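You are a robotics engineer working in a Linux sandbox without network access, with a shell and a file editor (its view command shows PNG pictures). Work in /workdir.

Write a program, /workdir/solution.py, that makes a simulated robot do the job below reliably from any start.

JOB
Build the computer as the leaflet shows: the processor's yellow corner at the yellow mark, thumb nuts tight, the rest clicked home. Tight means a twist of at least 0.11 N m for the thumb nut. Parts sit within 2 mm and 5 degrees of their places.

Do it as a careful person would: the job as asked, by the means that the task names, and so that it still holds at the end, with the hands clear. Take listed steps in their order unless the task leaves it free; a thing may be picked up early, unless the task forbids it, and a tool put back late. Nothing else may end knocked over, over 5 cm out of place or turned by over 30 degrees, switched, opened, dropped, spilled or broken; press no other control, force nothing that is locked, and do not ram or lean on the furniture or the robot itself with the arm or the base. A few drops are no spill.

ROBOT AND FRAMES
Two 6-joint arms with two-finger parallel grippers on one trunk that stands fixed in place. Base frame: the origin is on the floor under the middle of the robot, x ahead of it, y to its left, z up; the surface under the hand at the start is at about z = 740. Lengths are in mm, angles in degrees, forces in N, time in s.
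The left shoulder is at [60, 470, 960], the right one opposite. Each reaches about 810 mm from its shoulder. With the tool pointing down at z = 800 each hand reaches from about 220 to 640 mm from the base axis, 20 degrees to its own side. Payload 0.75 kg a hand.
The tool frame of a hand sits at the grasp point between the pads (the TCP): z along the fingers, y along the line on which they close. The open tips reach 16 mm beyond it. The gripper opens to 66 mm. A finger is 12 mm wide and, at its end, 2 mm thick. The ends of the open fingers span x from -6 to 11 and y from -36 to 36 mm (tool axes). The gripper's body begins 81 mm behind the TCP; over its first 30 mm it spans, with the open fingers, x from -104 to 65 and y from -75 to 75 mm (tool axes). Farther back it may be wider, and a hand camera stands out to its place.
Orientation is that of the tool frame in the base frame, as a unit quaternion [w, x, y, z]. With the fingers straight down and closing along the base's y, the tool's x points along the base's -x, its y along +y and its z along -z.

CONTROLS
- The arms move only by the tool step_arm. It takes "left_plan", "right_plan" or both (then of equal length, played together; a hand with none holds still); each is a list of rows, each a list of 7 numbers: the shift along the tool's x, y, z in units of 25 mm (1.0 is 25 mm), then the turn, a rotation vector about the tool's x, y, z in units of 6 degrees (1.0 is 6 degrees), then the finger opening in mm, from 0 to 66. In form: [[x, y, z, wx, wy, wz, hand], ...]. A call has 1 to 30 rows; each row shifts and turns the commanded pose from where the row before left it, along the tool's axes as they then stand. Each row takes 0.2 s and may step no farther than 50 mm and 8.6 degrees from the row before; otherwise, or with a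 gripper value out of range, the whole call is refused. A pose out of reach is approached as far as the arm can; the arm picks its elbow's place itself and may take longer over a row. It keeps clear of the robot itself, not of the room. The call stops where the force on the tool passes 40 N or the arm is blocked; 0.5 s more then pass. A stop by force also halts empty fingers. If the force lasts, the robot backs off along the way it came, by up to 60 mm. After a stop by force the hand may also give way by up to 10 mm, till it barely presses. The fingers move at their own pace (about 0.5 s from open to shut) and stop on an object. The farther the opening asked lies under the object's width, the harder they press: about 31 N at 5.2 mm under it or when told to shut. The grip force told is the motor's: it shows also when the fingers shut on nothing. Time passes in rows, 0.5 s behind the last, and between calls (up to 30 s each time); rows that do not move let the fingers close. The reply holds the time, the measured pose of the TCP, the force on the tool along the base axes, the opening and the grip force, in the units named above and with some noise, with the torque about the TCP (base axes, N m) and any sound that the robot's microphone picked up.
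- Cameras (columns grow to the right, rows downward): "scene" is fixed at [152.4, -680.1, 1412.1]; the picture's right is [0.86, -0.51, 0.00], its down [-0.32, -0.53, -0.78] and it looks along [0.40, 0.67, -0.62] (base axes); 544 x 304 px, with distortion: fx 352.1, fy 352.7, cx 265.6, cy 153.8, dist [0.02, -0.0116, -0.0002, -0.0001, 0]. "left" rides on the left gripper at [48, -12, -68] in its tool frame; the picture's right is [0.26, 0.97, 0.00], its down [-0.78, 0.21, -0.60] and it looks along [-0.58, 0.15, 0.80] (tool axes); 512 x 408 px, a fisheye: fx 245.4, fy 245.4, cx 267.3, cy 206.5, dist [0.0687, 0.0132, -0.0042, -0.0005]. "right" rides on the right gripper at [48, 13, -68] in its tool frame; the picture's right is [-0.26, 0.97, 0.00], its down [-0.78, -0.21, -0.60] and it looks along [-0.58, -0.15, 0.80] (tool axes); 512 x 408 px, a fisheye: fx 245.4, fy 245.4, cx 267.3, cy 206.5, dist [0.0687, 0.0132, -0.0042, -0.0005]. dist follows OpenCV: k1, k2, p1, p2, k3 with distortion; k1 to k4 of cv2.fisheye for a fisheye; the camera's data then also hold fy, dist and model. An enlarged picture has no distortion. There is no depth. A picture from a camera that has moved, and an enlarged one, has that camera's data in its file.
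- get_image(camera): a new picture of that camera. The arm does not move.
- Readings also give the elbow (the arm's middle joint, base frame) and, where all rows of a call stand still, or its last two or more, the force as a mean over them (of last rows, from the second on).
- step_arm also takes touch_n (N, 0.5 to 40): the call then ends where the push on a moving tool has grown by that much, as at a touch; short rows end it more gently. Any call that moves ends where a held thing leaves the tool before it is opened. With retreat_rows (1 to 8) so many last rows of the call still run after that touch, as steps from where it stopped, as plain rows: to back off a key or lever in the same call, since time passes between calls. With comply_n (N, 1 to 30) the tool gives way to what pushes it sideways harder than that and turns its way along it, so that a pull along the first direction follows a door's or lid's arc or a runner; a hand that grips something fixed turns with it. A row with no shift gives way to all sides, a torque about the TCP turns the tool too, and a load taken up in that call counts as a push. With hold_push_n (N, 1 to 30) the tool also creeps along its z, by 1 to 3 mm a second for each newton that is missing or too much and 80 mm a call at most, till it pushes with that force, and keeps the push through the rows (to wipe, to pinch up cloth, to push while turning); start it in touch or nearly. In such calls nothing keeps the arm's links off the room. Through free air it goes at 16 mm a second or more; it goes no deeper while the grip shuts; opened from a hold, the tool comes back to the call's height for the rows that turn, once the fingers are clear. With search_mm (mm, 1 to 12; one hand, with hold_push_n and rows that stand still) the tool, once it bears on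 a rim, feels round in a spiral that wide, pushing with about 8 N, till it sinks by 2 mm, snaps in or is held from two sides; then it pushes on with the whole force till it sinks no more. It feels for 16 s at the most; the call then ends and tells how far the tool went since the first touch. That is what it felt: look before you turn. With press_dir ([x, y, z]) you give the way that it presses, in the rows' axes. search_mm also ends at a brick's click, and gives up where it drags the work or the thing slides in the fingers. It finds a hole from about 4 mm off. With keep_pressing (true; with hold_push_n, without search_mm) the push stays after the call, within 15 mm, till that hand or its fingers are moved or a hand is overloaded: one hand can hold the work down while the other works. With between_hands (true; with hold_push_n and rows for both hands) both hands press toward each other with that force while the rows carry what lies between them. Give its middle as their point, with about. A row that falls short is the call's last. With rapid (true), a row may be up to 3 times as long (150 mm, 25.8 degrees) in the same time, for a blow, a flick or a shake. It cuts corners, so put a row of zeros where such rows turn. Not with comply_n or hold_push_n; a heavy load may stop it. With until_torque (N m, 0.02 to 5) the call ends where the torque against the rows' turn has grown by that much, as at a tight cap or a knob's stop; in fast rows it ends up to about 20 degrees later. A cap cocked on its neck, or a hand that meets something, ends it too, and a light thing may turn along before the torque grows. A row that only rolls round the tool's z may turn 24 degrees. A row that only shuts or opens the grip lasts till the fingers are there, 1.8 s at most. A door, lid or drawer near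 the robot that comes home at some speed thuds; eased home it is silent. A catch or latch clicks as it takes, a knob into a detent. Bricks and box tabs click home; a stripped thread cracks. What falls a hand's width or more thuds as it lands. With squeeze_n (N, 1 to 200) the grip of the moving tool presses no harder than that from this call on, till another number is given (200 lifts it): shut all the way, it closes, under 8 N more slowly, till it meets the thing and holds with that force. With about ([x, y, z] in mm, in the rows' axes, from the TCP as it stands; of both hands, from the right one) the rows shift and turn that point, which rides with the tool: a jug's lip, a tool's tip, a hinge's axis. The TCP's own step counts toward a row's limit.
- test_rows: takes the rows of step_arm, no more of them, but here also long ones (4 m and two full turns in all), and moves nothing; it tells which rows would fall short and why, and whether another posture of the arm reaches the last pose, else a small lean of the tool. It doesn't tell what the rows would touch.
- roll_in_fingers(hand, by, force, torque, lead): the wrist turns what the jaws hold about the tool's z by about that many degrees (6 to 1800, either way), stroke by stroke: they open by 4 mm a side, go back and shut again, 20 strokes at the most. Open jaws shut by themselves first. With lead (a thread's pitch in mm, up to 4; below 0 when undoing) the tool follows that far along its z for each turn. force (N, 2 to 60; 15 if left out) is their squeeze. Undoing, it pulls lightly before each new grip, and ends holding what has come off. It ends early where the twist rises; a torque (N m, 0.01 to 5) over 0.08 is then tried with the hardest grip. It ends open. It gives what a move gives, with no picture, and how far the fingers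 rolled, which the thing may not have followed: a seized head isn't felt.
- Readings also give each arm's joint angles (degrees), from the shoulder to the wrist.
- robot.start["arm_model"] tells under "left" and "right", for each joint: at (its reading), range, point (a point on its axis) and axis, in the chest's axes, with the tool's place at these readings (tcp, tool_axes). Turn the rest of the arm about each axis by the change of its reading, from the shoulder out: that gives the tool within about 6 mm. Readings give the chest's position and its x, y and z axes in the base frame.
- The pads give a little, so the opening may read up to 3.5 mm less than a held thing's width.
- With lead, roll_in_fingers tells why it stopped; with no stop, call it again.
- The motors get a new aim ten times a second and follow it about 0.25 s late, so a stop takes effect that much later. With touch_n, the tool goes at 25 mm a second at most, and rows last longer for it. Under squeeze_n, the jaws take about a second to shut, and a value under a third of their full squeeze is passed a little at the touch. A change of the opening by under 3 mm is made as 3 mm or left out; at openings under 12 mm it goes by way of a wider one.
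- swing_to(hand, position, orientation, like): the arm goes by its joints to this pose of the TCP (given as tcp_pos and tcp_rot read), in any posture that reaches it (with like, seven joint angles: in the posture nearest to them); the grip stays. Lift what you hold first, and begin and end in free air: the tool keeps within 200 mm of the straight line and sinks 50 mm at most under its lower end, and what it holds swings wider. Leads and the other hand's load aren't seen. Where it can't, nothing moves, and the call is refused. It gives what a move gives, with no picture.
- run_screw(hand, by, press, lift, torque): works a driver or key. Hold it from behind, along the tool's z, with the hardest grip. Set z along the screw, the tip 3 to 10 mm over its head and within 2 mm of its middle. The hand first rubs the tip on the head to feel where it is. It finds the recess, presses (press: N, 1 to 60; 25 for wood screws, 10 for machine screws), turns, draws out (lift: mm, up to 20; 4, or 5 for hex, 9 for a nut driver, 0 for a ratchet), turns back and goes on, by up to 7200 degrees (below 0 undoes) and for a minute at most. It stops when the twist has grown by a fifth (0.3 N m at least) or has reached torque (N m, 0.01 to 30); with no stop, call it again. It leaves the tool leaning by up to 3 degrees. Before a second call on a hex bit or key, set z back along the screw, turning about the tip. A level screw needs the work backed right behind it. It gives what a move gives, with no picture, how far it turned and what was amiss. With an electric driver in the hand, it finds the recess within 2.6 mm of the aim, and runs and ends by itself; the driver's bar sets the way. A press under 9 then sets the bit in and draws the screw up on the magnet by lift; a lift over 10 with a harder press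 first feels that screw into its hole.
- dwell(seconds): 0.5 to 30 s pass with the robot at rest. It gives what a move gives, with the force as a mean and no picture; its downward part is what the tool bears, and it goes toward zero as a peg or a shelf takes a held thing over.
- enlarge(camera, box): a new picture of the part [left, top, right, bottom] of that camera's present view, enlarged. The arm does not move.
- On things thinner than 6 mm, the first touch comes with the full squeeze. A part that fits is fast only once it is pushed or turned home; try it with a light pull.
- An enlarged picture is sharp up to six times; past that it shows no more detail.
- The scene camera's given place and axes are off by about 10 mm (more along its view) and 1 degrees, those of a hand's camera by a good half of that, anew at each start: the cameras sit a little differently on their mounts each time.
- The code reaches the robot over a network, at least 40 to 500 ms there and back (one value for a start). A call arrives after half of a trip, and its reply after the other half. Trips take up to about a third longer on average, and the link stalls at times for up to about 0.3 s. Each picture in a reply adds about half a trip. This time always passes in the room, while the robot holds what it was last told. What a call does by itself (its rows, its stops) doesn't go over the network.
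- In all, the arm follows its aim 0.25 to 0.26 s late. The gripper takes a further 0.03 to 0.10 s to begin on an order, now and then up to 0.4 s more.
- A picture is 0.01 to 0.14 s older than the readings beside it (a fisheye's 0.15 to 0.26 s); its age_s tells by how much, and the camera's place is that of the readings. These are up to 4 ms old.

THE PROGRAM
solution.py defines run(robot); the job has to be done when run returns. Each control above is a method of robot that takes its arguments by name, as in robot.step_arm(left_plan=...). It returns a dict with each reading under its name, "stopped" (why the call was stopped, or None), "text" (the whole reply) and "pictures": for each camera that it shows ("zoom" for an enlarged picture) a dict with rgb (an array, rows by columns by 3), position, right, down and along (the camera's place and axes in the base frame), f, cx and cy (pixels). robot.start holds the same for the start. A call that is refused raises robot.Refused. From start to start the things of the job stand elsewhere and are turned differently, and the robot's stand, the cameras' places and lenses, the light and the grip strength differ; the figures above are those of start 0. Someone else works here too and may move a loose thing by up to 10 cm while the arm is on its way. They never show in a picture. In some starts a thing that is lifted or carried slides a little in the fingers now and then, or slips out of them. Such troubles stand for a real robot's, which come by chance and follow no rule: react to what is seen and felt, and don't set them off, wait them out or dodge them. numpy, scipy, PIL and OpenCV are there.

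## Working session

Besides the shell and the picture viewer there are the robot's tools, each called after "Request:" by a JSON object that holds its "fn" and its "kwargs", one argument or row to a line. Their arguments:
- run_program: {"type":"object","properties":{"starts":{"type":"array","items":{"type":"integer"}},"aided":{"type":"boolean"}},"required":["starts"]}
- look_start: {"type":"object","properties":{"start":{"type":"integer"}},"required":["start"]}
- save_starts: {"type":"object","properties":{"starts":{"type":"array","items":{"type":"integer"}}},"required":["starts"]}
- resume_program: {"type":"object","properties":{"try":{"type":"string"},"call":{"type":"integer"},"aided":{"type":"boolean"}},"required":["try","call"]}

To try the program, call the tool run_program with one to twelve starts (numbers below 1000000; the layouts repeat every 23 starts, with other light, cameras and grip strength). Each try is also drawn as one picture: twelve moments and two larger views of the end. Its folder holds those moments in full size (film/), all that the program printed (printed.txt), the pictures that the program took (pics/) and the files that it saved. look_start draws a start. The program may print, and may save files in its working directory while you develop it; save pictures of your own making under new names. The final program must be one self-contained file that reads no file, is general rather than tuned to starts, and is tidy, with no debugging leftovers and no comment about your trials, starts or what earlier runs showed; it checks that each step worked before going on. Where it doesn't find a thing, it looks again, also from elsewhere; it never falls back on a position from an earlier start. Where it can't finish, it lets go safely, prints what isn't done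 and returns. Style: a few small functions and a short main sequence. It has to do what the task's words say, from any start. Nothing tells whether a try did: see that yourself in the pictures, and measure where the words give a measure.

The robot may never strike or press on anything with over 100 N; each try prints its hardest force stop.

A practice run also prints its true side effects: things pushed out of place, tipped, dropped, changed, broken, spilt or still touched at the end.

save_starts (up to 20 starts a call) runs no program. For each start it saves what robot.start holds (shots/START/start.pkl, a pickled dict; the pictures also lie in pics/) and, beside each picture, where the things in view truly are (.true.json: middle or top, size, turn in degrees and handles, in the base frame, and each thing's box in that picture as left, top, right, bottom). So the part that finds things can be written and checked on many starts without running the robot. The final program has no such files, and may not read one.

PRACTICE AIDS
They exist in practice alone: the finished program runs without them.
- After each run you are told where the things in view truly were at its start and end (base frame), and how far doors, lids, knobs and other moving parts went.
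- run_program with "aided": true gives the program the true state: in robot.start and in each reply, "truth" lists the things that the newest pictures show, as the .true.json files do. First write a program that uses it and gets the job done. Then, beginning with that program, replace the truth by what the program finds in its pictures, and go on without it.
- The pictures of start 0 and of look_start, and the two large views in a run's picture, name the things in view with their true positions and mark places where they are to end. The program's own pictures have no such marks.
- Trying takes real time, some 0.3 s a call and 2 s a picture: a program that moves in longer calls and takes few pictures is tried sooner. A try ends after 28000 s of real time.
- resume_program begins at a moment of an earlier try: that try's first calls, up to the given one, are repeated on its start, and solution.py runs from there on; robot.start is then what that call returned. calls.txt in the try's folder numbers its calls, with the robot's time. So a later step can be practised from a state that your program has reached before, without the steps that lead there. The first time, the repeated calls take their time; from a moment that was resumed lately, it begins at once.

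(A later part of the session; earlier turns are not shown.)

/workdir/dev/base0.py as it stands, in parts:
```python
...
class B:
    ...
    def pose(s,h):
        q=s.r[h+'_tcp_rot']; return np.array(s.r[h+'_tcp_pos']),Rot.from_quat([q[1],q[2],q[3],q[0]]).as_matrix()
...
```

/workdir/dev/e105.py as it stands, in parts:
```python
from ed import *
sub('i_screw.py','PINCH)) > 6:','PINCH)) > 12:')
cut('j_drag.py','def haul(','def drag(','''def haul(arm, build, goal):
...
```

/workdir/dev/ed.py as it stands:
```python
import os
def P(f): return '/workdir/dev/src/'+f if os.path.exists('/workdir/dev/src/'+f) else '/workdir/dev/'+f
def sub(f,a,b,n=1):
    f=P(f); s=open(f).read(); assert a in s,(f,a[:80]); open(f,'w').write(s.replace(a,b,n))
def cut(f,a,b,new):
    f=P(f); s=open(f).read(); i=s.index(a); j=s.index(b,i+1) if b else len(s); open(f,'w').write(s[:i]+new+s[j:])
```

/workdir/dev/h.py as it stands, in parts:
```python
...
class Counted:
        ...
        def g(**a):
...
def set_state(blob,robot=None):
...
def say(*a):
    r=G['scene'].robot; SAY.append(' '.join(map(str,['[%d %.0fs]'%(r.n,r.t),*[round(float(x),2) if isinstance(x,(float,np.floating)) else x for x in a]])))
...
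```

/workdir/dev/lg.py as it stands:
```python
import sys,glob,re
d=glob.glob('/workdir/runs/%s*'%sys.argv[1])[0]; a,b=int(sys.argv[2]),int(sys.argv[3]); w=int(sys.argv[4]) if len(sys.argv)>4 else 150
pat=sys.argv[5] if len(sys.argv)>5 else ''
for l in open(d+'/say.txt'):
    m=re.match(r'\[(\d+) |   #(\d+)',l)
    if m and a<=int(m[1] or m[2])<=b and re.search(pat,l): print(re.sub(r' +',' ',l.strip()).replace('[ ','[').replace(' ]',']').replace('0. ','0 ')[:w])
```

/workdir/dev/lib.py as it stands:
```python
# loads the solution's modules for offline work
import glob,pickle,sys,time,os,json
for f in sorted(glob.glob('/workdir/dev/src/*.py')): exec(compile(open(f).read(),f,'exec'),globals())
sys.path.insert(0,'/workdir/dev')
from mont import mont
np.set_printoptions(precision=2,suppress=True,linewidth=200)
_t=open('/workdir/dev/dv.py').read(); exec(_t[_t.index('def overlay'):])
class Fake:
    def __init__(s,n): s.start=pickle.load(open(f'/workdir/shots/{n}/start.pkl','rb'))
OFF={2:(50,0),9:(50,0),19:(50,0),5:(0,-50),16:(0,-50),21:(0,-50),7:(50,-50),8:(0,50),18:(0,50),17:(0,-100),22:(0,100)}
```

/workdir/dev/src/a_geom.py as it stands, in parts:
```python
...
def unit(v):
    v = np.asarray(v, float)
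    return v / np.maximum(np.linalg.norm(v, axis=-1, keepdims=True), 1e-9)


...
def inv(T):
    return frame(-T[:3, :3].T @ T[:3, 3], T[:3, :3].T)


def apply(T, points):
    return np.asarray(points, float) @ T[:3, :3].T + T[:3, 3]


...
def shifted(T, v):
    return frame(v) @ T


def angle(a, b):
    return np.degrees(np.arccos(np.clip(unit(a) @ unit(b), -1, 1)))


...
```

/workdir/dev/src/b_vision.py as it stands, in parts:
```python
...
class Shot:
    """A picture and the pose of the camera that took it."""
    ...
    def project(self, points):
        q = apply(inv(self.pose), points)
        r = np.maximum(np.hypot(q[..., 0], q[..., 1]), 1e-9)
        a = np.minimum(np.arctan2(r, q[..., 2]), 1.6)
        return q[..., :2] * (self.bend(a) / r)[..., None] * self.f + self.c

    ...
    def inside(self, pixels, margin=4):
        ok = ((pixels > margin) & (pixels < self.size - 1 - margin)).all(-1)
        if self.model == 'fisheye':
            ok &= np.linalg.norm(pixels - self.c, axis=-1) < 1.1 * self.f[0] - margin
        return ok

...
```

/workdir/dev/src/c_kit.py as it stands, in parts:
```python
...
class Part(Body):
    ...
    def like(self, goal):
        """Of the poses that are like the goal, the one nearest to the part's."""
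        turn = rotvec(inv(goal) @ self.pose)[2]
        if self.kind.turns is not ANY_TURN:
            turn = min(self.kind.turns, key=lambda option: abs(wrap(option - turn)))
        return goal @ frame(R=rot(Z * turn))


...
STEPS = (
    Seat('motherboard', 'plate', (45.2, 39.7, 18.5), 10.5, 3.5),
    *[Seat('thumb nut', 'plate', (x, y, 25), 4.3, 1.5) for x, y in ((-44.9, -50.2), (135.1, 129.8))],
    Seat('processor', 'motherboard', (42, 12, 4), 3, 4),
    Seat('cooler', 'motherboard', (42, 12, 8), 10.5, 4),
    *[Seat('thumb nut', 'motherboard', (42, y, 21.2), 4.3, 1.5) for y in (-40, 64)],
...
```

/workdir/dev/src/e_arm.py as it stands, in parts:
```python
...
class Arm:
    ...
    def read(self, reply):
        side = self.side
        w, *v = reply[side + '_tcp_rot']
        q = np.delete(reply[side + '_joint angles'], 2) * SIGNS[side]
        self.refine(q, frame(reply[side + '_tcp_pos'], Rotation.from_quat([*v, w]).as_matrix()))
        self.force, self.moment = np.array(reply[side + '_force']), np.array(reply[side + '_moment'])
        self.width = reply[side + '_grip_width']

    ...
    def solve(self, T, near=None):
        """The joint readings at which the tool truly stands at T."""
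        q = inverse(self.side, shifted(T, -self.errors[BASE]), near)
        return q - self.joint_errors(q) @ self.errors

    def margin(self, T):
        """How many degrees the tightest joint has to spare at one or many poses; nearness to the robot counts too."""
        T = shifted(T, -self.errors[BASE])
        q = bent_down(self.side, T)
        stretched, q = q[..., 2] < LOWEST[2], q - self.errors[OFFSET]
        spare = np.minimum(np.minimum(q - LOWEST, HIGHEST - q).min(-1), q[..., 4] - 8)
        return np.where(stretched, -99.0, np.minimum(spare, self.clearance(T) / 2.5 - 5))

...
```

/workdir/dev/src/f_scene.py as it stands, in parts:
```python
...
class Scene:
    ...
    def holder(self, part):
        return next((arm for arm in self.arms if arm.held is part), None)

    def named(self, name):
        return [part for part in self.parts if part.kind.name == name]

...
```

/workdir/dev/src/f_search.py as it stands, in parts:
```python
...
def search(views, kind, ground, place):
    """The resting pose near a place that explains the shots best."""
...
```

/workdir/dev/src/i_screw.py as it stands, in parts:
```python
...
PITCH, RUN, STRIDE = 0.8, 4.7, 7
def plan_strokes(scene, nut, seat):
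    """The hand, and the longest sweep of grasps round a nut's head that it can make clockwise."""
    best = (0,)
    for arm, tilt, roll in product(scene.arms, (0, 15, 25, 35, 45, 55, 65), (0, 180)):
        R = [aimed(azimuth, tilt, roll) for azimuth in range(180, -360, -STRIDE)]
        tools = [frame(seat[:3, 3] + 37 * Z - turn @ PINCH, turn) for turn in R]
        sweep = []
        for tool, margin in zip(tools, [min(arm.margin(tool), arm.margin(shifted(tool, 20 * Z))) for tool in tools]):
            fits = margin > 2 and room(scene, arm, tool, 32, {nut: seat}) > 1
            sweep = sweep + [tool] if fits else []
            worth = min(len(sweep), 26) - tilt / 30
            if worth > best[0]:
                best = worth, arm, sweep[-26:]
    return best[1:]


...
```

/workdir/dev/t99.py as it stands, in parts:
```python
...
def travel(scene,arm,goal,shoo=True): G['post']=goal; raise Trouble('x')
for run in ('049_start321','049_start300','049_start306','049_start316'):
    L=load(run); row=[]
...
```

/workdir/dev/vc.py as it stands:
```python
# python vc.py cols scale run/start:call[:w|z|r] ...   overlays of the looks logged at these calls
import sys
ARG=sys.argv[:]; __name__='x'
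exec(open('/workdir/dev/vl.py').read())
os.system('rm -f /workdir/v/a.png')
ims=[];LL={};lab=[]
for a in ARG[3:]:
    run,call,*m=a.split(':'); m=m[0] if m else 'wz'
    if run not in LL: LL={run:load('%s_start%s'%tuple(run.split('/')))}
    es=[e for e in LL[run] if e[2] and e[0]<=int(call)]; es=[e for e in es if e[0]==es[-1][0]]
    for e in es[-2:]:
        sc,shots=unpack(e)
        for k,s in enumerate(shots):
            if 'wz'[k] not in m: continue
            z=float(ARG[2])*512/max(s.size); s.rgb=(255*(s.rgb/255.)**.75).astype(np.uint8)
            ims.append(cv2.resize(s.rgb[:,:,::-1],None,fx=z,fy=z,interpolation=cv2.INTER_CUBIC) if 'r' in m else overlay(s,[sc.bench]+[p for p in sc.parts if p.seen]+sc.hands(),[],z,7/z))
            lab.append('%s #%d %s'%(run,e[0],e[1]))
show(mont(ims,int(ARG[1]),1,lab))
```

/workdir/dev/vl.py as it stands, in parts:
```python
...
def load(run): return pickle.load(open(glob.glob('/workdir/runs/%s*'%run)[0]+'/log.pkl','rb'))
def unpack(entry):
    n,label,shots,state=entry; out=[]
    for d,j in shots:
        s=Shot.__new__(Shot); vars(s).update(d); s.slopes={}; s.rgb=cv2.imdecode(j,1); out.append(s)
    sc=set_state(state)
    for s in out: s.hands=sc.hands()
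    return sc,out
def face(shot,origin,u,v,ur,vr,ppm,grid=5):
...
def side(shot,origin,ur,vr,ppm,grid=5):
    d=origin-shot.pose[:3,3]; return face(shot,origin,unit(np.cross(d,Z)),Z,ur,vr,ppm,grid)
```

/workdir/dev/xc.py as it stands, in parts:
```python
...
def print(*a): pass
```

```bash
cd /workdir/dev; python lg.py 052_start402 720 865 170 | grep -v -E "spot|locate| try|travel" | cut -c1-150; python lg.py 052_start402 863 990 170 | grep -E "study|strokes|screwed|INSTALL|DONE"; python lg.py 049_start301 676 765 170 | grep -v -E "spot|locate| try|travel" | cut -c1-150 | head -30
```

```text
[720 1572s] settled [0.59 -0 -1. -0.02 0.07 -0.01]
[726 1576s] slide 0.58 247 0.58 [0 0 0 0 0 0.]
[726 1576s] sight True [np.True_, np.True_] [0.85 0.08 8.6 0.37 0.25 0.23] [0.74 0.27 0 -0.17 1.37 -0.01]
[734 1587s] peck 0 [0.17 0.33 0.32 0.4 0.14 -0.45] [-5.4 -5.6 2.7]
[741 1593s] slide 0.54 214 0.54 [0 0 0 0 0 0.]
[741 1593s] sight True [np.True_, np.True_] [0.04 0.24 -0.11 0.76 -0 -0.53] [1.24 0.15 0.3 -0.2 1.74 -0.]
[750 1606s] DONE thumb nut True False [-0.06 0.19 0.39 0.46 0.06 0.]
[750 1606s] strokes left 98 45.0 4.7
[760 1630s] start [-0.03 1.01 0.43]
[767 1642s] [0.79 -0.46 1.83] [-0.07 -0.1 0.08] [-2.1 1.2 0.4] 16.3
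[768 1647s] start [0.19 -1.62 -0.5]
[773 1657s] [0.23 2.18 -5.08] [-0.02 0.02 0.03] [-9.7 7.5 5.9] 16.3
[774 1662s] start [0.55 0.92 1.32]
[775 1668s] [0.76 -0.19 2.83] [0 -0.04 0.05] [-3.2 2.1 -0.2] 16.3
[776 1674s] start [-1.44 -0.38 -0.07]
[777 1679s] [0.65 1.89 0.51] [-0.04 -0.11 0.06] [-3.1 1.6 1.] 16.2
[778 1684s] start [1.52 0.43 2.39]
[780 1691s] [0.71 1.41 1.01] [-0.13 -0.09 0.07] [-2.8 1.2 1.8] 16.4
[781 1696s] start [1.2 -1.28 3.96]
[788 1708s] [0.53 0.62 0.5] [-0.07 -0.28 0.05] [-4.3 2.2 1.3] 16.3
[789 1714s] start [1.72 -0.16 1.09]
[790 1720s] [0.63 -1.09 2.51] [0.06 -0.2 0.04] [-8.2 6.7 2.5] 16.4
[791 1725s] start [0.11 0.08 1.98]
[792 1731s] [0.57 0.49 2.44] [0.08 0.07 0.07] [-5.8 4.1 0.8] 16.3
[793 1736s] start [-0.01 1. 0.31]
[794 1742s] [0.64 1.01 1.03] [-0.08 -0.2 0.02] [-5.1 3.3 0.4] 16.4
[795 1747s] start [-0.08 0.8 0.67]
[796 1752s] [0.65 0.53 1.81] [0.09 -0.16 0.01] [-4.7 3.2 0.7] 16.4
[797 1758s] start [-0.11 -0.73 1.39]
[798 1763s] [0.74 0.73 2.31] [-0.02 -0.05 0.05] [-2.7 2.1 0.1] 16.4
[799 1768s] start [-0.58 0.13 -0.01]
[800 1774s] [0.54 1.29 0.63] [0.1 -0.07 0.03] [-5.8 4.7 1.7] 16.4
[801 1779s] start [0.41 0.35 1.68]
[802 1785s] [0.46 0.47 2.24] [-0.09 -0.19 0.05] [-7.2 5.1 1.8] 16.3
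[803 1790s] start [-1.23 0.28 1.18]
[804 1795s] [0.71 1.61 2.03] [-0.07 -0.24 0.09] [-4.5 1.8 -0.5] 16.2
[805 1801s] start [-0.61 0.78 -1.22]
[806 1806s] [0.5 1.21 0.35] [-0.09 -0.13 0.08] [-6.6 5.2 2.2] 16.3
[807 1812s] start [0.32 1.06 0.06]
[808 1817s] [0.4 0.22 0.81] [0.11 -0.27 0.04] [-6.8 4. 1.3] 16.2
[809 1823s] start [-1.4 1.09 -1.45]
[810 1828s] [0.39 1.77 -0.88] [-0.11 -0.15 0.08] [-3.9 3.5 1.2] 16.2
[811 1834s] start [-0.32 1.72 -1.98]
[818 1846s] [0.05 1.97 -3.79] [0.01 -0.08 0.08] [-7.8 4.9 3.7] 16.2
[819 1851s] start [-0.38 2.05 -1.24]
[820 1857s] [0.22 1.57 -0.38] [-0.04 -0.14 0.09] [-7.1 5.4 1.8] 16.2
[821 1862s] start [-0.77 2.96 -1.46]
[828 1875s] [-0 3.37 -3.89] [-0.05 -0.01 0.07] [-7.4 4.6 4.] 16.3
[829 1880s] start [-1.29 3.09 -1.14]
[834 1890s] [0.13 0.68 1.03] [0.22 0 0.04] [-12.6 9.2 4.1] 16.3
[835 1895s] start [-1.46 2.78 -0.95]
[839 1903s] [-0.14 1.27 -1.59] [0.03 -0.03 0.07] [-10.5 9.1 5.] 16.2
[840 1909s] start [-1.88 3.38 -0.75]
[847 1921s] [-0.25 0.49 -1.58] [0.02 -0.08 0.04] [-12.2 11.3 5.1] 16.2
[848 1926s] start [-1.4 4.11 -1.3]
[855 1939s] [-0.33 4.74 -0.38] [0.07 -0.04 0.05] [-8.9 6.3 3.7] 16.3
[856 1944s] start [-2.54 4.75 -0.8]
[863 1957s] [-12.08 -2.16 -2.88] [-0.05 0 0.08] [-1.7 1.9 1.9] 0.0
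[863 1957s] TROUBLE the thumb nut is not on its stud
[878 1981s] study 0.84 [63.64 27.04 57.74] [0.01 -0 1.] 69.6
[887 2004s] study 0.67 [64.07 26.93 56.7] [0.01 -0 1.] 73.09
[887 2004s] strokes left 98 45.0 1.7
[922 2132s] screwed True 0.09 True (np.float64(0.47347678041533026), np.float64(0.3883312102780607), np.float64(0.47098675864066825))
[929 2144s] study 0.8 [-194.11 54.07 0.79] [-0.03 -0.99 0.11] -91.9
[937 2162s] study 0.76 [-193.98 54.15 1.13] [-0.04 -0.99 0.1] -92.05
[937 2162s] INSTALL thumb nut left 1.73 [-10.35 0 37.7 147.45 -0 103.24] 70.0 19.439803538323382
[678 1428s] DONE thumb nut True False [-0.19 -0.04 0.21 -0.23 0.16 0.]
[678 1428s] strokes left 98 45.0 4.7
[688 1452s] start [1.66 -0.62 1.71]
[694 1463s] [-0.35 0.87 -1.2] [0.12 -0.01 0.05] [-2.7 2.2 1.8] 16.1
[695 1469s] start [-0.85 0.07 -0.35]
[696 1474s] [-0.82 1.52 -0.85] [0.04 -0.11 0.03] [-4.3 2.4 1.3] 16.1
[697 1480s] start [-0.42 -0.64 -0.25]
[698 1486s] [-1.05 1.2 -0.8] [0.06 0.07 0.06] [-2.8 1.7 1.6] 16.1
[699 1491s] start [-0.81 0.1 0.27]
[700 1496s] [-0.7 1.64 -0.49] [0.01 -0.14 0.01] [-3.5 1.3 1.6] 16.1
[701 1502s] start [-0.44 0.04 1.53]
[702 1507s] [-0.63 0.78 0.76] [0.08 -0.02 0.07] [-1.7 -0.1 0.6] 16.1
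[703 1512s] start [0.36 0.46 1.05]
[704 1518s] [-0.6 0.44 0.43] [0.1 -0.12 0.06] [-4.3 2.2 1.8] 16.1
[705 1524s] start [-0.14 0.24 0.93]
[706 1529s] [-0.62 0.72 0.31] [0.07 -0.18 0.06] [-3.5 1. 1.] 16.1
[707 1534s] start [0.02 0.11 0.83]
[708 1540s] [-0.46 0.34 0.06] [0.05 -0.13 0.09] [-1.8 0.8 -0.2] 16.1
[709 1545s] start [-0.33 0.14 -0.99]
[710 1550s] [-0.94 0.77 -2.11] [0.05 -0.11 0.09] [-3.9 1.1 1.6] 16.1
[711 1556s] start [-0.72 -0.38 0.59]
[712 1561s] [-0.81 1.22 -0.47] [0.02 0.02 0.] [0.6 -0.6 -0.8] 16.1
[713 1567s] start [0.55 1.09 -0.49]
[714 1572s] [-0.98 -0.28 -1.1] [0.02 -0.21 0.06] [-5.1 2.4 1.5] 16.1
[715 1578s] start [-0.06 0.64 -0.67]
[716 1584s] [-1.24 0.89 -1.27] [0.06 -0.22 0.02] [-6.1 2. 2.1] 16.1
[717 1590s] start [0.29 0.9 -0.18]
[718 1595s] [-0.77 0.91 -0.2] [0.03 -0.16 0.02] [-4.2 2.1 0.9] 16.4
[719 1601s] start [-0.43 0.39 0.32]
[720 1606s] [-0.79 1.3 -0.09] [-0.01 -0.18 0.06] [-4.1 2.3 1.9] 16.4
```

```bash
cd /workdir; sed -n 455,466p runs/052_start407/calls.txt | cut -c1-200; cat > solution.py <<'EOF'
def run(robot):
    for cam in ('left', 'right'):
        robot.get_image(camera=cam)
    r = robot.dwell(seconds=0.5)
    print(r['left_tcp_pos'], r['left_grip_width'])
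EOF
```

```text
455 918.8 s get_image
456 921.6 s step_arm
457 925.1 s step_arm
458 926.0 s step_arm
459 932.8 s step_arm
460 937.9 s step_arm
461 945.3 s step_arm
462 950.1 s step_arm
463 951.0 s step_arm
464 958.2 s step_arm
465 963.1 s step_arm
466 964.0 s swing_to
```

Request:
{"fn": "resume_program", "kwargs": {
  "try": "052_start407",
  "call": 460
}}

```text
start 407: the program ran to its end; ended at 940 s after 3 calls; force stops 0; side effects: pc nut0 is still touched; picture: runs/053_start407/film.png
truly, at the start (base frame, mm): green motherboard middle [550.0, 220.0, 775.0], turned -90.0 degrees; processor middle [385.0, 140.0, 760.0], turned -90.0 degrees; copper cooler middle [385.0, 260.0, 766.0], turned -90.0 degrees; thumb nut middle [311.0, 72.0, 753.0], turned -173.0 degrees; thumb nut middle [330.0, 10.0, 756.0], turned -130.0 degrees; thumb nut middle [380.0, -39.0, 769.0], turned -90.0 degrees; thumb nut middle [309.0, -77.0, 752.0], turned -176.0 degrees; cooler fan middle [380.0, -160.0, 755.0], turned -90.0 degrees; purple heat sink middle [331.0, -448.0, 755.0], turned -27.0 degrees; memory stick middle [590.0, -265.0, 768.0], turned -90.0 degrees; memory stick middle [590.0, -310.0, 768.0], turned -90.0 degrees; graphics card middle [480.0, -387.0, 787.0], turned -90.0 degrees; sound card middle [415.0, -391.0, 780.0], turned -90.0 degrees; teal drive middle [610.0, -370.0, 798.0], turned -90.0 degrees; teal drive middle [610.0, -430.0, 798.0], turned -90.0 degrees; green power button middle [360.0, -360.0, 761.0], turned -90.0 degrees
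truly, at the end (base frame, mm): green motherboard middle [528.0, 7.0, 781.0], turned -80.0 degrees; processor middle [385.0, 140.0, 760.0], turned -90.0 degrees; copper cooler middle [385.0, 260.0, 766.0], turned -90.0 degrees; thumb nut middle [603.0, 99.0, 806.0], turned 4.0 degrees; thumb nut middle [331.0, 9.0, 756.0], turned -70.0 degrees; thumb nut middle [455.0, -97.0, 789.0], turned -130.0 degrees; thumb nut middle [309.0, -75.0, 752.0], turned 123.0 degrees; cooler fan middle [380.0, -160.0, 755.0], turned -90.0 degrees; purple heat sink middle [331.0, -448.0, 755.0], turned -27.0 degrees; memory stick middle [590.0, -265.0, 768.0], turned -90.0 degrees; memory stick middle [590.0, -310.0, 768.0], turned -90.0 degrees; graphics card middle [480.0, -387.0, 787.0], turned -90.0 degrees; sound card middle [415.0, -390.0, 780.0], turned -90.0 degrees; teal drive middle [610.0, -370.0, 798.0], turned -90.0 degrees; teal drive middle [610.0, -430.0, 798.0], turned -90.0 degrees; green power button middle [360.0, -360.0, 761.0], turned -90.0 degrees
[599.3, 118.9, 814.4] 16.3
```

Request:
{"fn": "resume_program", "kwargs": {
  "try": "052_start407",
  "call": 461
}}

```text
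start 407: the program ran to its end; ended at 947 s after 3 calls; force stops 0; side effects: none; picture: runs/054_start407/film.png
truly, at the start (base frame, mm): green motherboard middle [550.0, 220.0, 775.0], turned -90.0 degrees; processor middle [385.0, 140.0, 760.0], turned -90.0 degrees; copper cooler middle [385.0, 260.0, 766.0], turned -90.0 degrees; thumb nut middle [311.0, 72.0, 753.0], turned -173.0 degrees; thumb nut middle [330.0, 10.0, 756.0], turned -130.0 degrees; thumb nut middle [380.0, -39.0, 769.0], turned -90.0 degrees; thumb nut middle [309.0, -77.0, 752.0], turned -176.0 degrees; cooler fan middle [380.0, -160.0, 755.0], turned -90.0 degrees; purple heat sink middle [331.0, -448.0, 755.0], turned -27.0 degrees; memory stick middle [590.0, -265.0, 768.0], turned -90.0 degrees; memory stick middle [590.0, -310.0, 768.0], turned -90.0 degrees; graphics card middle [480.0, -387.0, 787.0], turned -90.0 degrees; sound card middle [415.0, -391.0, 780.0], turned -90.0 degrees; teal drive middle [610.0, -370.0, 798.0], turned -90.0 degrees; teal drive middle [610.0, -430.0, 798.0], turned -90.0 degrees; green power button middle [360.0, -360.0, 761.0], turned -90.0 degrees
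truly, at the end (base frame, mm): green motherboard middle [528.0, 7.0, 781.0], turned -80.0 degrees; processor middle [385.0, 140.0, 760.0], turned -90.0 degrees; copper cooler middle [385.0, 260.0, 766.0], turned -90.0 degrees; thumb nut middle [692.0, 48.0, 751.0], turned -79.0 degrees; thumb nut middle [331.0, 9.0, 755.0], turned -70.0 degrees; thumb nut middle [455.0, -97.0, 789.0], turned -130.0 degrees; thumb nut middle [309.0, -75.0, 752.0], turned 123.0 degrees; cooler fan middle [380.0, -160.0, 755.0], turned -90.0 degrees; purple heat sink middle [331.0, -448.0, 755.0], turned -27.0 degrees; memory stick middle [590.0, -265.0, 768.0], turned -90.0 degrees; memory stick middle [590.0, -310.0, 768.0], turned -90.0 degrees; graphics card middle [480.0, -387.0, 787.0], turned -90.0 degrees; sound card middle [415.0, -390.0, 780.0], turned -90.0 degrees; teal drive middle [610.0, -370.0, 798.0], turned -90.0 degrees; teal drive middle [610.0, -430.0, 798.0], turned -90.0 degrees; green power button middle [360.0, -360.0, 761.0], turned -90.0 degrees
[591.1, 110.6, 819.1] 32.3
```

```bash
cd /workdir/dev; cat src/d_kin.py; cat > t101.py <<'EOF'
import sys
__name__='x'
exec(open('/workdir/dev/vl.py').read())
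L=load('052_start407')
e=[e for e in L if e[0]==449][-1]
sc=set_state(e[3])
nut=[p for p in sc.named('thumb nut') if np.linalg.norm(p.pose[:2,3]-sc.goal(STEPS[2])[:2,3])<5][0]
goal=shifted(nut.like(sc.goal(STEPS[2])),-RUN*Z)
arm,sweep=plan_strokes(sc,nut,goal)
for t in sweep: print(arm.solve(t),arm.solve(shifted(t,4.7*Z)),arm.margin(t))
EOF
python t101.py
```

```text
# ---------------------------------------------------------------- arm kinematics

SHOULDER = {'left': np.array([60.0, 470, 960]), 'right': np.array([60.0, -470, 960])}
SIGNS = {'left': np.array([-1, 1, 1, -1, 1, -1]), 'right': np.ones(6)}
AXES = (Z, Y, Y, Z, Y, Z)
LINKS = np.array([(0, 0, 0), (60, 0, 300), (0, 0, 300), (0, 0, 0), (0, 0, 0), (0, 0, 199.7)])
LOWEST, HIGHEST = np.array([-170, -100, 28, -165, -100, -170]), np.array([170, 69, 153, 165, 120, 170])


def chain(side, q):
    """The frame of each joint, and last that of the tool."""
    frames = [frame(SHOULDER[side])]
    for turn, axis, link in zip(q, AXES, LINKS):
        R = rot(axis * turn)
        frames.append(frames[-1] @ frame(R @ link, R))
    return frames


def forward(side, q):
    return chain(side, q)[-1]


def jacobian(side, q):
    """Shift (mm) and turn (degrees) of the tool per degree of each joint."""
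    *joints, tool = chain(side, q)
    axes = np.array([T[:3, :3] @ axis for T, axis in zip(joints, AXES)])
    arms = tool[:3, 3] - np.array([T[:3, 3] for T in joints])
    return np.hstack([np.radians(np.cross(axes, arms)), axes]).T


def bent_down(side, T):
    """Joint angles with the wrist bent down for one or many tool poses; beyond reach, the elbow is under its range."""
    x, y, z = (T[..., :3, 3] - LINKS[5, 2] * T[..., :3, 2] - SHOULDER[side]).T
    upper, fore, crank = np.hypot(60, 300), 300, heading((300, 60))
    bend = np.arccos(np.clip((x * x + y * y + z * z - upper ** 2 - fore ** 2) / (2 * upper * fore), -1, 0.9627))
    lift = heading((z, np.hypot(x, y))) - heading((upper + fore * np.cos(bend), fore * np.sin(bend)))
    q = [heading((x, y)), lift - crank, np.degrees(bend) + crank]
    M = T[..., :3, :3].swapaxes(-1, -2) @ rot(np.multiply.outer(q[0], Z)) @ rot(np.multiply.outer(q[1] + q[2], Y))
    x, y, z = M[..., 2, :].T
    return np.stack([*q, heading((x, y)), heading((z, np.hypot(x, y))), heading((-M[..., 0, 2], M[..., 1, 2]))], -1)


def inverse(side, T, near=None):
    """Joint angles for a tool pose: with the wrist bent down, or else closest to `near`."""
    q = bent_down(side, T)
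    if near is None:
        return q
    options = q, q * [1, 1, 1, 1, -1, 1] + [0, 0, 0, 180, 0, 180]
    return min((near + wrap(option - near) for option in options), key=lambda option: np.abs(option - near).sum())


def gap(A, B):
    """Shift and turn, along the base axes, that lead from pose B to pose A."""
    return np.r_[A[:3, 3] - B[:3, 3], rotvec(A[:3, :3] @ B[:3, :3].T)]


def between(A, B, share):
    d = gap(B, A) * share
    return frame(A[:3, 3] + d[:3], rot(d[3:]) @ A[:3, :3])


def backed(tool, distance):
    return tool @ frame(-distance * Z)


def aimed(azimuth, tilt, roll=0):
    """Tool orientation whose fingers lean by `tilt` from straight down toward `azimuth`."""
    return rot(Z * azimuth) @ rot(Y * (180 - tilt)) @ rot(Z * roll)
[-46.32  66.85  36.74  47.04  69.29  88.72] [-46.32  66.38  36.77  46.91  69.59  89.06] 2.1074551979910865
[-45.65  61.02  48.58  48.96  59.82  89.32] [-45.65  60.54  48.6   48.75  60.13  89.73] 7.94497860362231
[-44.73  56.85  57.06  50.8   51.44  91.2 ] [-44.73  56.35  57.07  50.49  51.75  91.67] 12.114353874850899
[-43.56  53.6   63.65  52.38  43.6   93.99] [-43.56  53.1   63.67  51.96  43.91  94.56] 15.354592754532113
[-42.16  51.05  68.87  53.37  36.13  97.86] [-42.16  50.53  68.88  52.8   36.44  98.55] 17.913263135642254
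[-40.53  49.06  72.92  53.1   28.99 103.34] [-40.53  48.54  72.94  52.33  29.3  104.21] 19.898166012481973
[-38.71  47.6   75.91  50.13  22.23 111.82] [-38.71  47.06  75.93  49.1   22.57 112.92] 14.11254048910639
[-36.75  46.63  77.89  40.92  16.21 126.73] [-36.75  46.09  77.9   39.65  16.62 128.04] 8.090872306311365
[-34.69  46.15  78.86  17.82  12.05 155.65] [-34.69  45.61  78.88  17.01  12.55 156.48] 3.925687060071052
[ -32.6    46.16   78.85  -17.66   12.1  -163.  ] [ -32.6    45.62   78.87  -16.82   12.61 -163.85] 3.9819538063522373
[ -30.54   46.65   77.85  -40.36   16.33 -134.48] [ -30.54   46.11   77.87  -39.09   16.74 -135.79] 8.212427700195956
[ -28.58   47.62   75.86  -49.36   22.38 -119.78] [ -28.58   47.09   75.87  -48.34   22.72 -120.88] 14.25804844401771
[ -26.76   49.1    72.84  -52.25   29.14 -111.4 ] [ -26.76   48.57   72.86  -51.48   29.45 -112.26] 19.859493246309185
[ -25.14   51.1    68.77  -52.48   36.3  -105.96] [ -25.14   50.58   68.78  -51.91   36.6  -106.65] 17.862417214773863
[ -23.74   53.67   63.52  -51.47   43.78 -102.13] [ -23.74   53.17   63.54  -51.05   44.08 -102.69] 15.28994053729523
[-22.58  56.93  56.89 -49.87  51.62 -99.35] [-22.58  56.44  56.91 -49.57  51.93 -99.82] 12.032380465240088
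[-21.67  61.12  48.36 -48.04  60.02 -97.5 ] [-21.67  60.64  48.38 -47.83  60.32 -97.9 ] 7.83700593956069
```

```bash
cd /workdir/dev; cat > e113.py <<'EOF'
from ed import *
sub('i_screw.py',"""            sweep = sweep + [tool] if fits else []
""","""            smooth = sweep and np.abs(arm.solve(tool) - arm.solve(sweep[-1])).max() < 3 * STRIDE
            sweep = (sweep + [tool] if smooth else [tool]) if fits else []
""")
EOF
python e113.py; cat > t102.py <<'EOF'
import sys,re
__name__='x'
exec(open('/workdir/dev/vl.py').read())
for d in sorted(glob.glob('/workdir/runs/052_*')+glob.glob('/workdir/runs/049_*')):
    L=load(d.split('/')[-1]); row=[]
    for l in open(d+'/say.txt'):
        m=re.search(r'\[(\d+) .*strokes (\w+) (\d+) ([\d.]+) ([-\d.]+)',l)
        if not m or float(m.group(5))<4: continue
        e=[e for e in L if e[0]<=int(m.group(1))][-1]; sc=set_state(e[3])
        goals=[sc.goal(STEPS[k]) for k in (1,2,5,6)]
        c=[(np.linalg.norm(p.pose[:2,3]-g[:2,3]),i,j) for i,p in enumerate(sc.named('thumb nut')) for j,g in enumerate(goals) if not p.fitted]
        _,i,j=min(c); nut=sc.named('thumb nut')[i]
        arm,sweep=plan_strokes(sc,nut,shifted(nut.like(goals[j]),-RUN*Z))
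        row.append('%s%s@%d>%s%d@%d'%(m.group(2)[0],m.group(3),float(m.group(4))+.5,arm.side[0],len(sweep)*7,angle(sweep[0][:3,2],-Z)+.5))
    print(d[-3:],*row)
EOF
python t102.py; python vc.py 4 0.75 052/413:1915:z 052/413:1920:z 052/413:1943:z 052/413:1948:z 052/413:1915:w 052/413:1920:w 052/413:1943:w 052/413:1948:w
```

```text
300 r182@0>r182@0 l112@45>l105@35 l91@45>r77@45
301 r168@15>r168@15 l126@35>l126@35 l98@45>l77@35 l154@35>l154@35
302 r182@0>r182@0 l119@45>l112@35 l105@45>l84@35 l154@25>l154@25
304 r182@0>r182@0 l112@45>l105@35 r84@65>r77@45 r84@65>r70@45 r105@45>r84@35 l126@35>l126@35
306 r182@0>r182@0 l105@45>l98@35 r70@45>r70@45 l112@45>l105@35
307 r168@15>r168@15 l98@45>l91@35 l84@45>l70@35 l140@35>l140@35
309 r182@0>r182@0 l126@35>l126@35 l126@25>l126@25 l112@45>l98@35 l168@15>l168@15
313 r182@0>r182@0 l147@35>l147@35 l112@45>l98@35 l168@25>l168@25
316 r182@0>r182@0 r56@45>r56@45 r161@35>r161@35 r105@45>r91@35
317 r161@25>r161@25 l98@35>l98@35 l140@35>l140@35
319 r182@0>r182@0 l98@45>l84@35 l84@45>l70@35 l140@35>l140@35
321 l182@0>l182@0 l105@35>l105@35 l119@45>l112@35 l168@35>l168@35
391 r182@0>r182@0 l119@35>l119@35 l98@45>l77@35 l154@35>l154@35
395 r182@0>r182@0 l112@35>l112@35 l98@45>l77@35 l154@35>l154@35
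397 r182@0>r182@0 l126@35>l126@35 l105@45>l84@35 l154@25>l154@25
400 r161@25>r161@25 l119@45>l112@35 l84@45>l56@35 l140@35>l140@35
402 r182@0>r182@0 l119@35>l119@35 l98@45>l77@35 l147@25>l147@25
403 r182@0>r182@0 l112@35>l112@35 l98@45>l77@35 l140@25>l140@25
404 r182@0>r182@0 l98@45>l91@35 l84@45>r63@45 l140@35>l140@35
406 r182@0>r182@0 l105@35>l105@35 l98@45>l77@35 l147@35>l147@35
407 r182@0>r182@0 l119@45>l112@35 r98@45>r84@35 l133@45>l126@35
410 r161@25>r161@25 l126@45>l112@35 l91@45>l63@35 l140@35>l140@35
412 r182@0>r182@0 l112@35>l112@35 r91@45>r63@35 l133@35>l133@35
413 l182@0>l182@0 l112@35>l112@35 l119@35>l119@35 l182@15>l182@15
```

View /workdir/v/a.png

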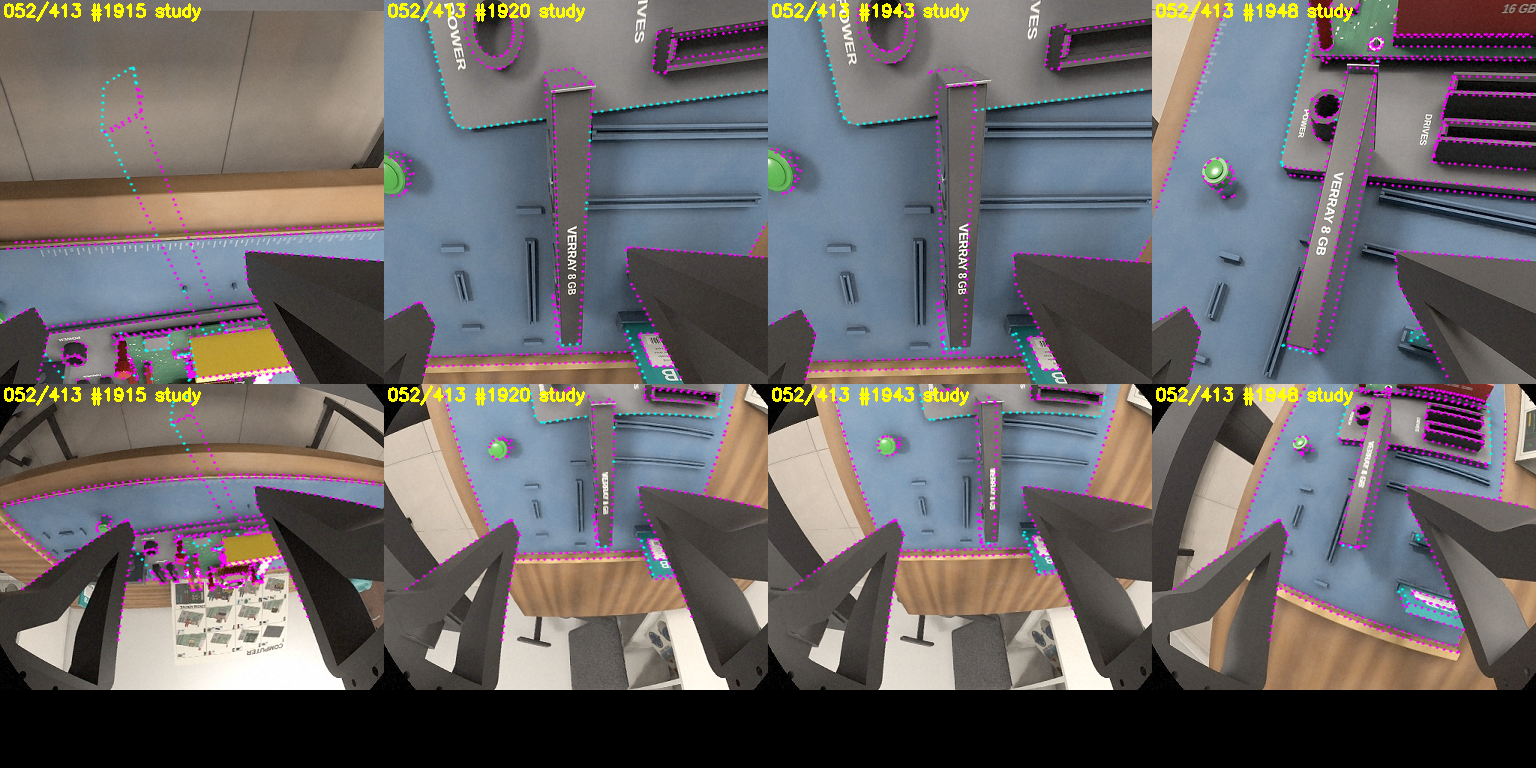

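```bash
cd /workdir/dev; python lg.py 052_start402 690 880 170 | grep -E "build"; python lg.py 049_start301 600 780 170 | grep -E "build"; cat > t103.py <<'EOF'
import sys,re
__name__='x'
exec(open('/workdir/dev/vl.py').read())
best={}
for d in ('052_start391','052_start413','052_start400','049_start316'):
    L=load(d)
    for e in L:
        if not e[2] or not e[1].startswith(('held','inspect','study')): continue
        if d=='052_start413' and e[0]>1890: continue
        sc=set_state(e[3])
        for name in ('graphics card','sound card'):
            p=sc.named(name)[0]
            for k,(dd,j) in enumerate(e[2]):
                s=Shot.__new__(Shot); vars(s).update(dd)
                C=apply(p.pose,np.array([(0,y,z) for y in (-50,45) for z in (10,55)]))
                if k==0 or not s.inside(s.project(C)).all(): continue
                v=unit(apply(inv(p.pose),s.pose[:3,3])-p.shape.middle)
                held=sc.holder(p) is not None
                for key,val in (('+x',v[0]),('-x',-v[0]),('top',v[2])):
                    val-=0.25*held
                    if val>best.get((name,key),(-9,))[0]: best[name,key]=(val,e,k)
rows=[]
for name in ('graphics card','sound card'):
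    row=[]
    for key in ('+x','-x','top'):
        val,e,k=best[name,key]; sc,shots=unpack(e); p=sc.named(name)[0]; R=p.pose[:3,:3]; w=8 if name[0]=='g' else 5.9
        if key=='top': im=face(shots[k],apply(p.pose,[0,0,70.6 if name[0]=='g' else 57]),R[:,1],-R[:,0],(-95,95),(-45,45),2.7,20)
        else: im=face(shots[k],apply(p.pose,[w*(1 if key=='+x' else -1),0,0]),R[:,1],R[:,2],(-95,95),(-5,85),2.7,20)
        cv2.putText(im,key,(5,30),0,.6,(0,255,255),2); row.append(im)
    rows.append(np.hstack(row))
cv2.imwrite('/workdir/v/a.png',np.vstack(rows))
EOF
python t103.py
```

```text
[706 1554s] build 0.72 [0.29 0.17 0 -0.1 0.11 -0.15] [-23.15 26.71 -0 0 0 0.45]
[871 1973s] build 0.77 [0.17 -0.26 0.13 0.04 0.05 0.15] [-22.95 26.28 -0 0 0 0.6]
[873 1976s] build 0.77 [-0.04 0.11 0.24 0.04 0.04 -0.03] [-22.96 26.33 -0 0 0 0.57]
[619 1356s] build 0.64 [-0.4 0.96 -0.28 -0.04 0.01 0.01] [-44.5 49.27 0 0 0 5.37]
[769 1724s] build 0.82 [-0.2 -0.13 0.01 0.04 0.01 0.08] [-44.68 49.06 0 0 0 5.45]
[771 1726s] build 0.82 [-0.05 0.17 0.16 0.04 0.02 0.04] [-44.71 49.12 0 0 0 5.49]
```

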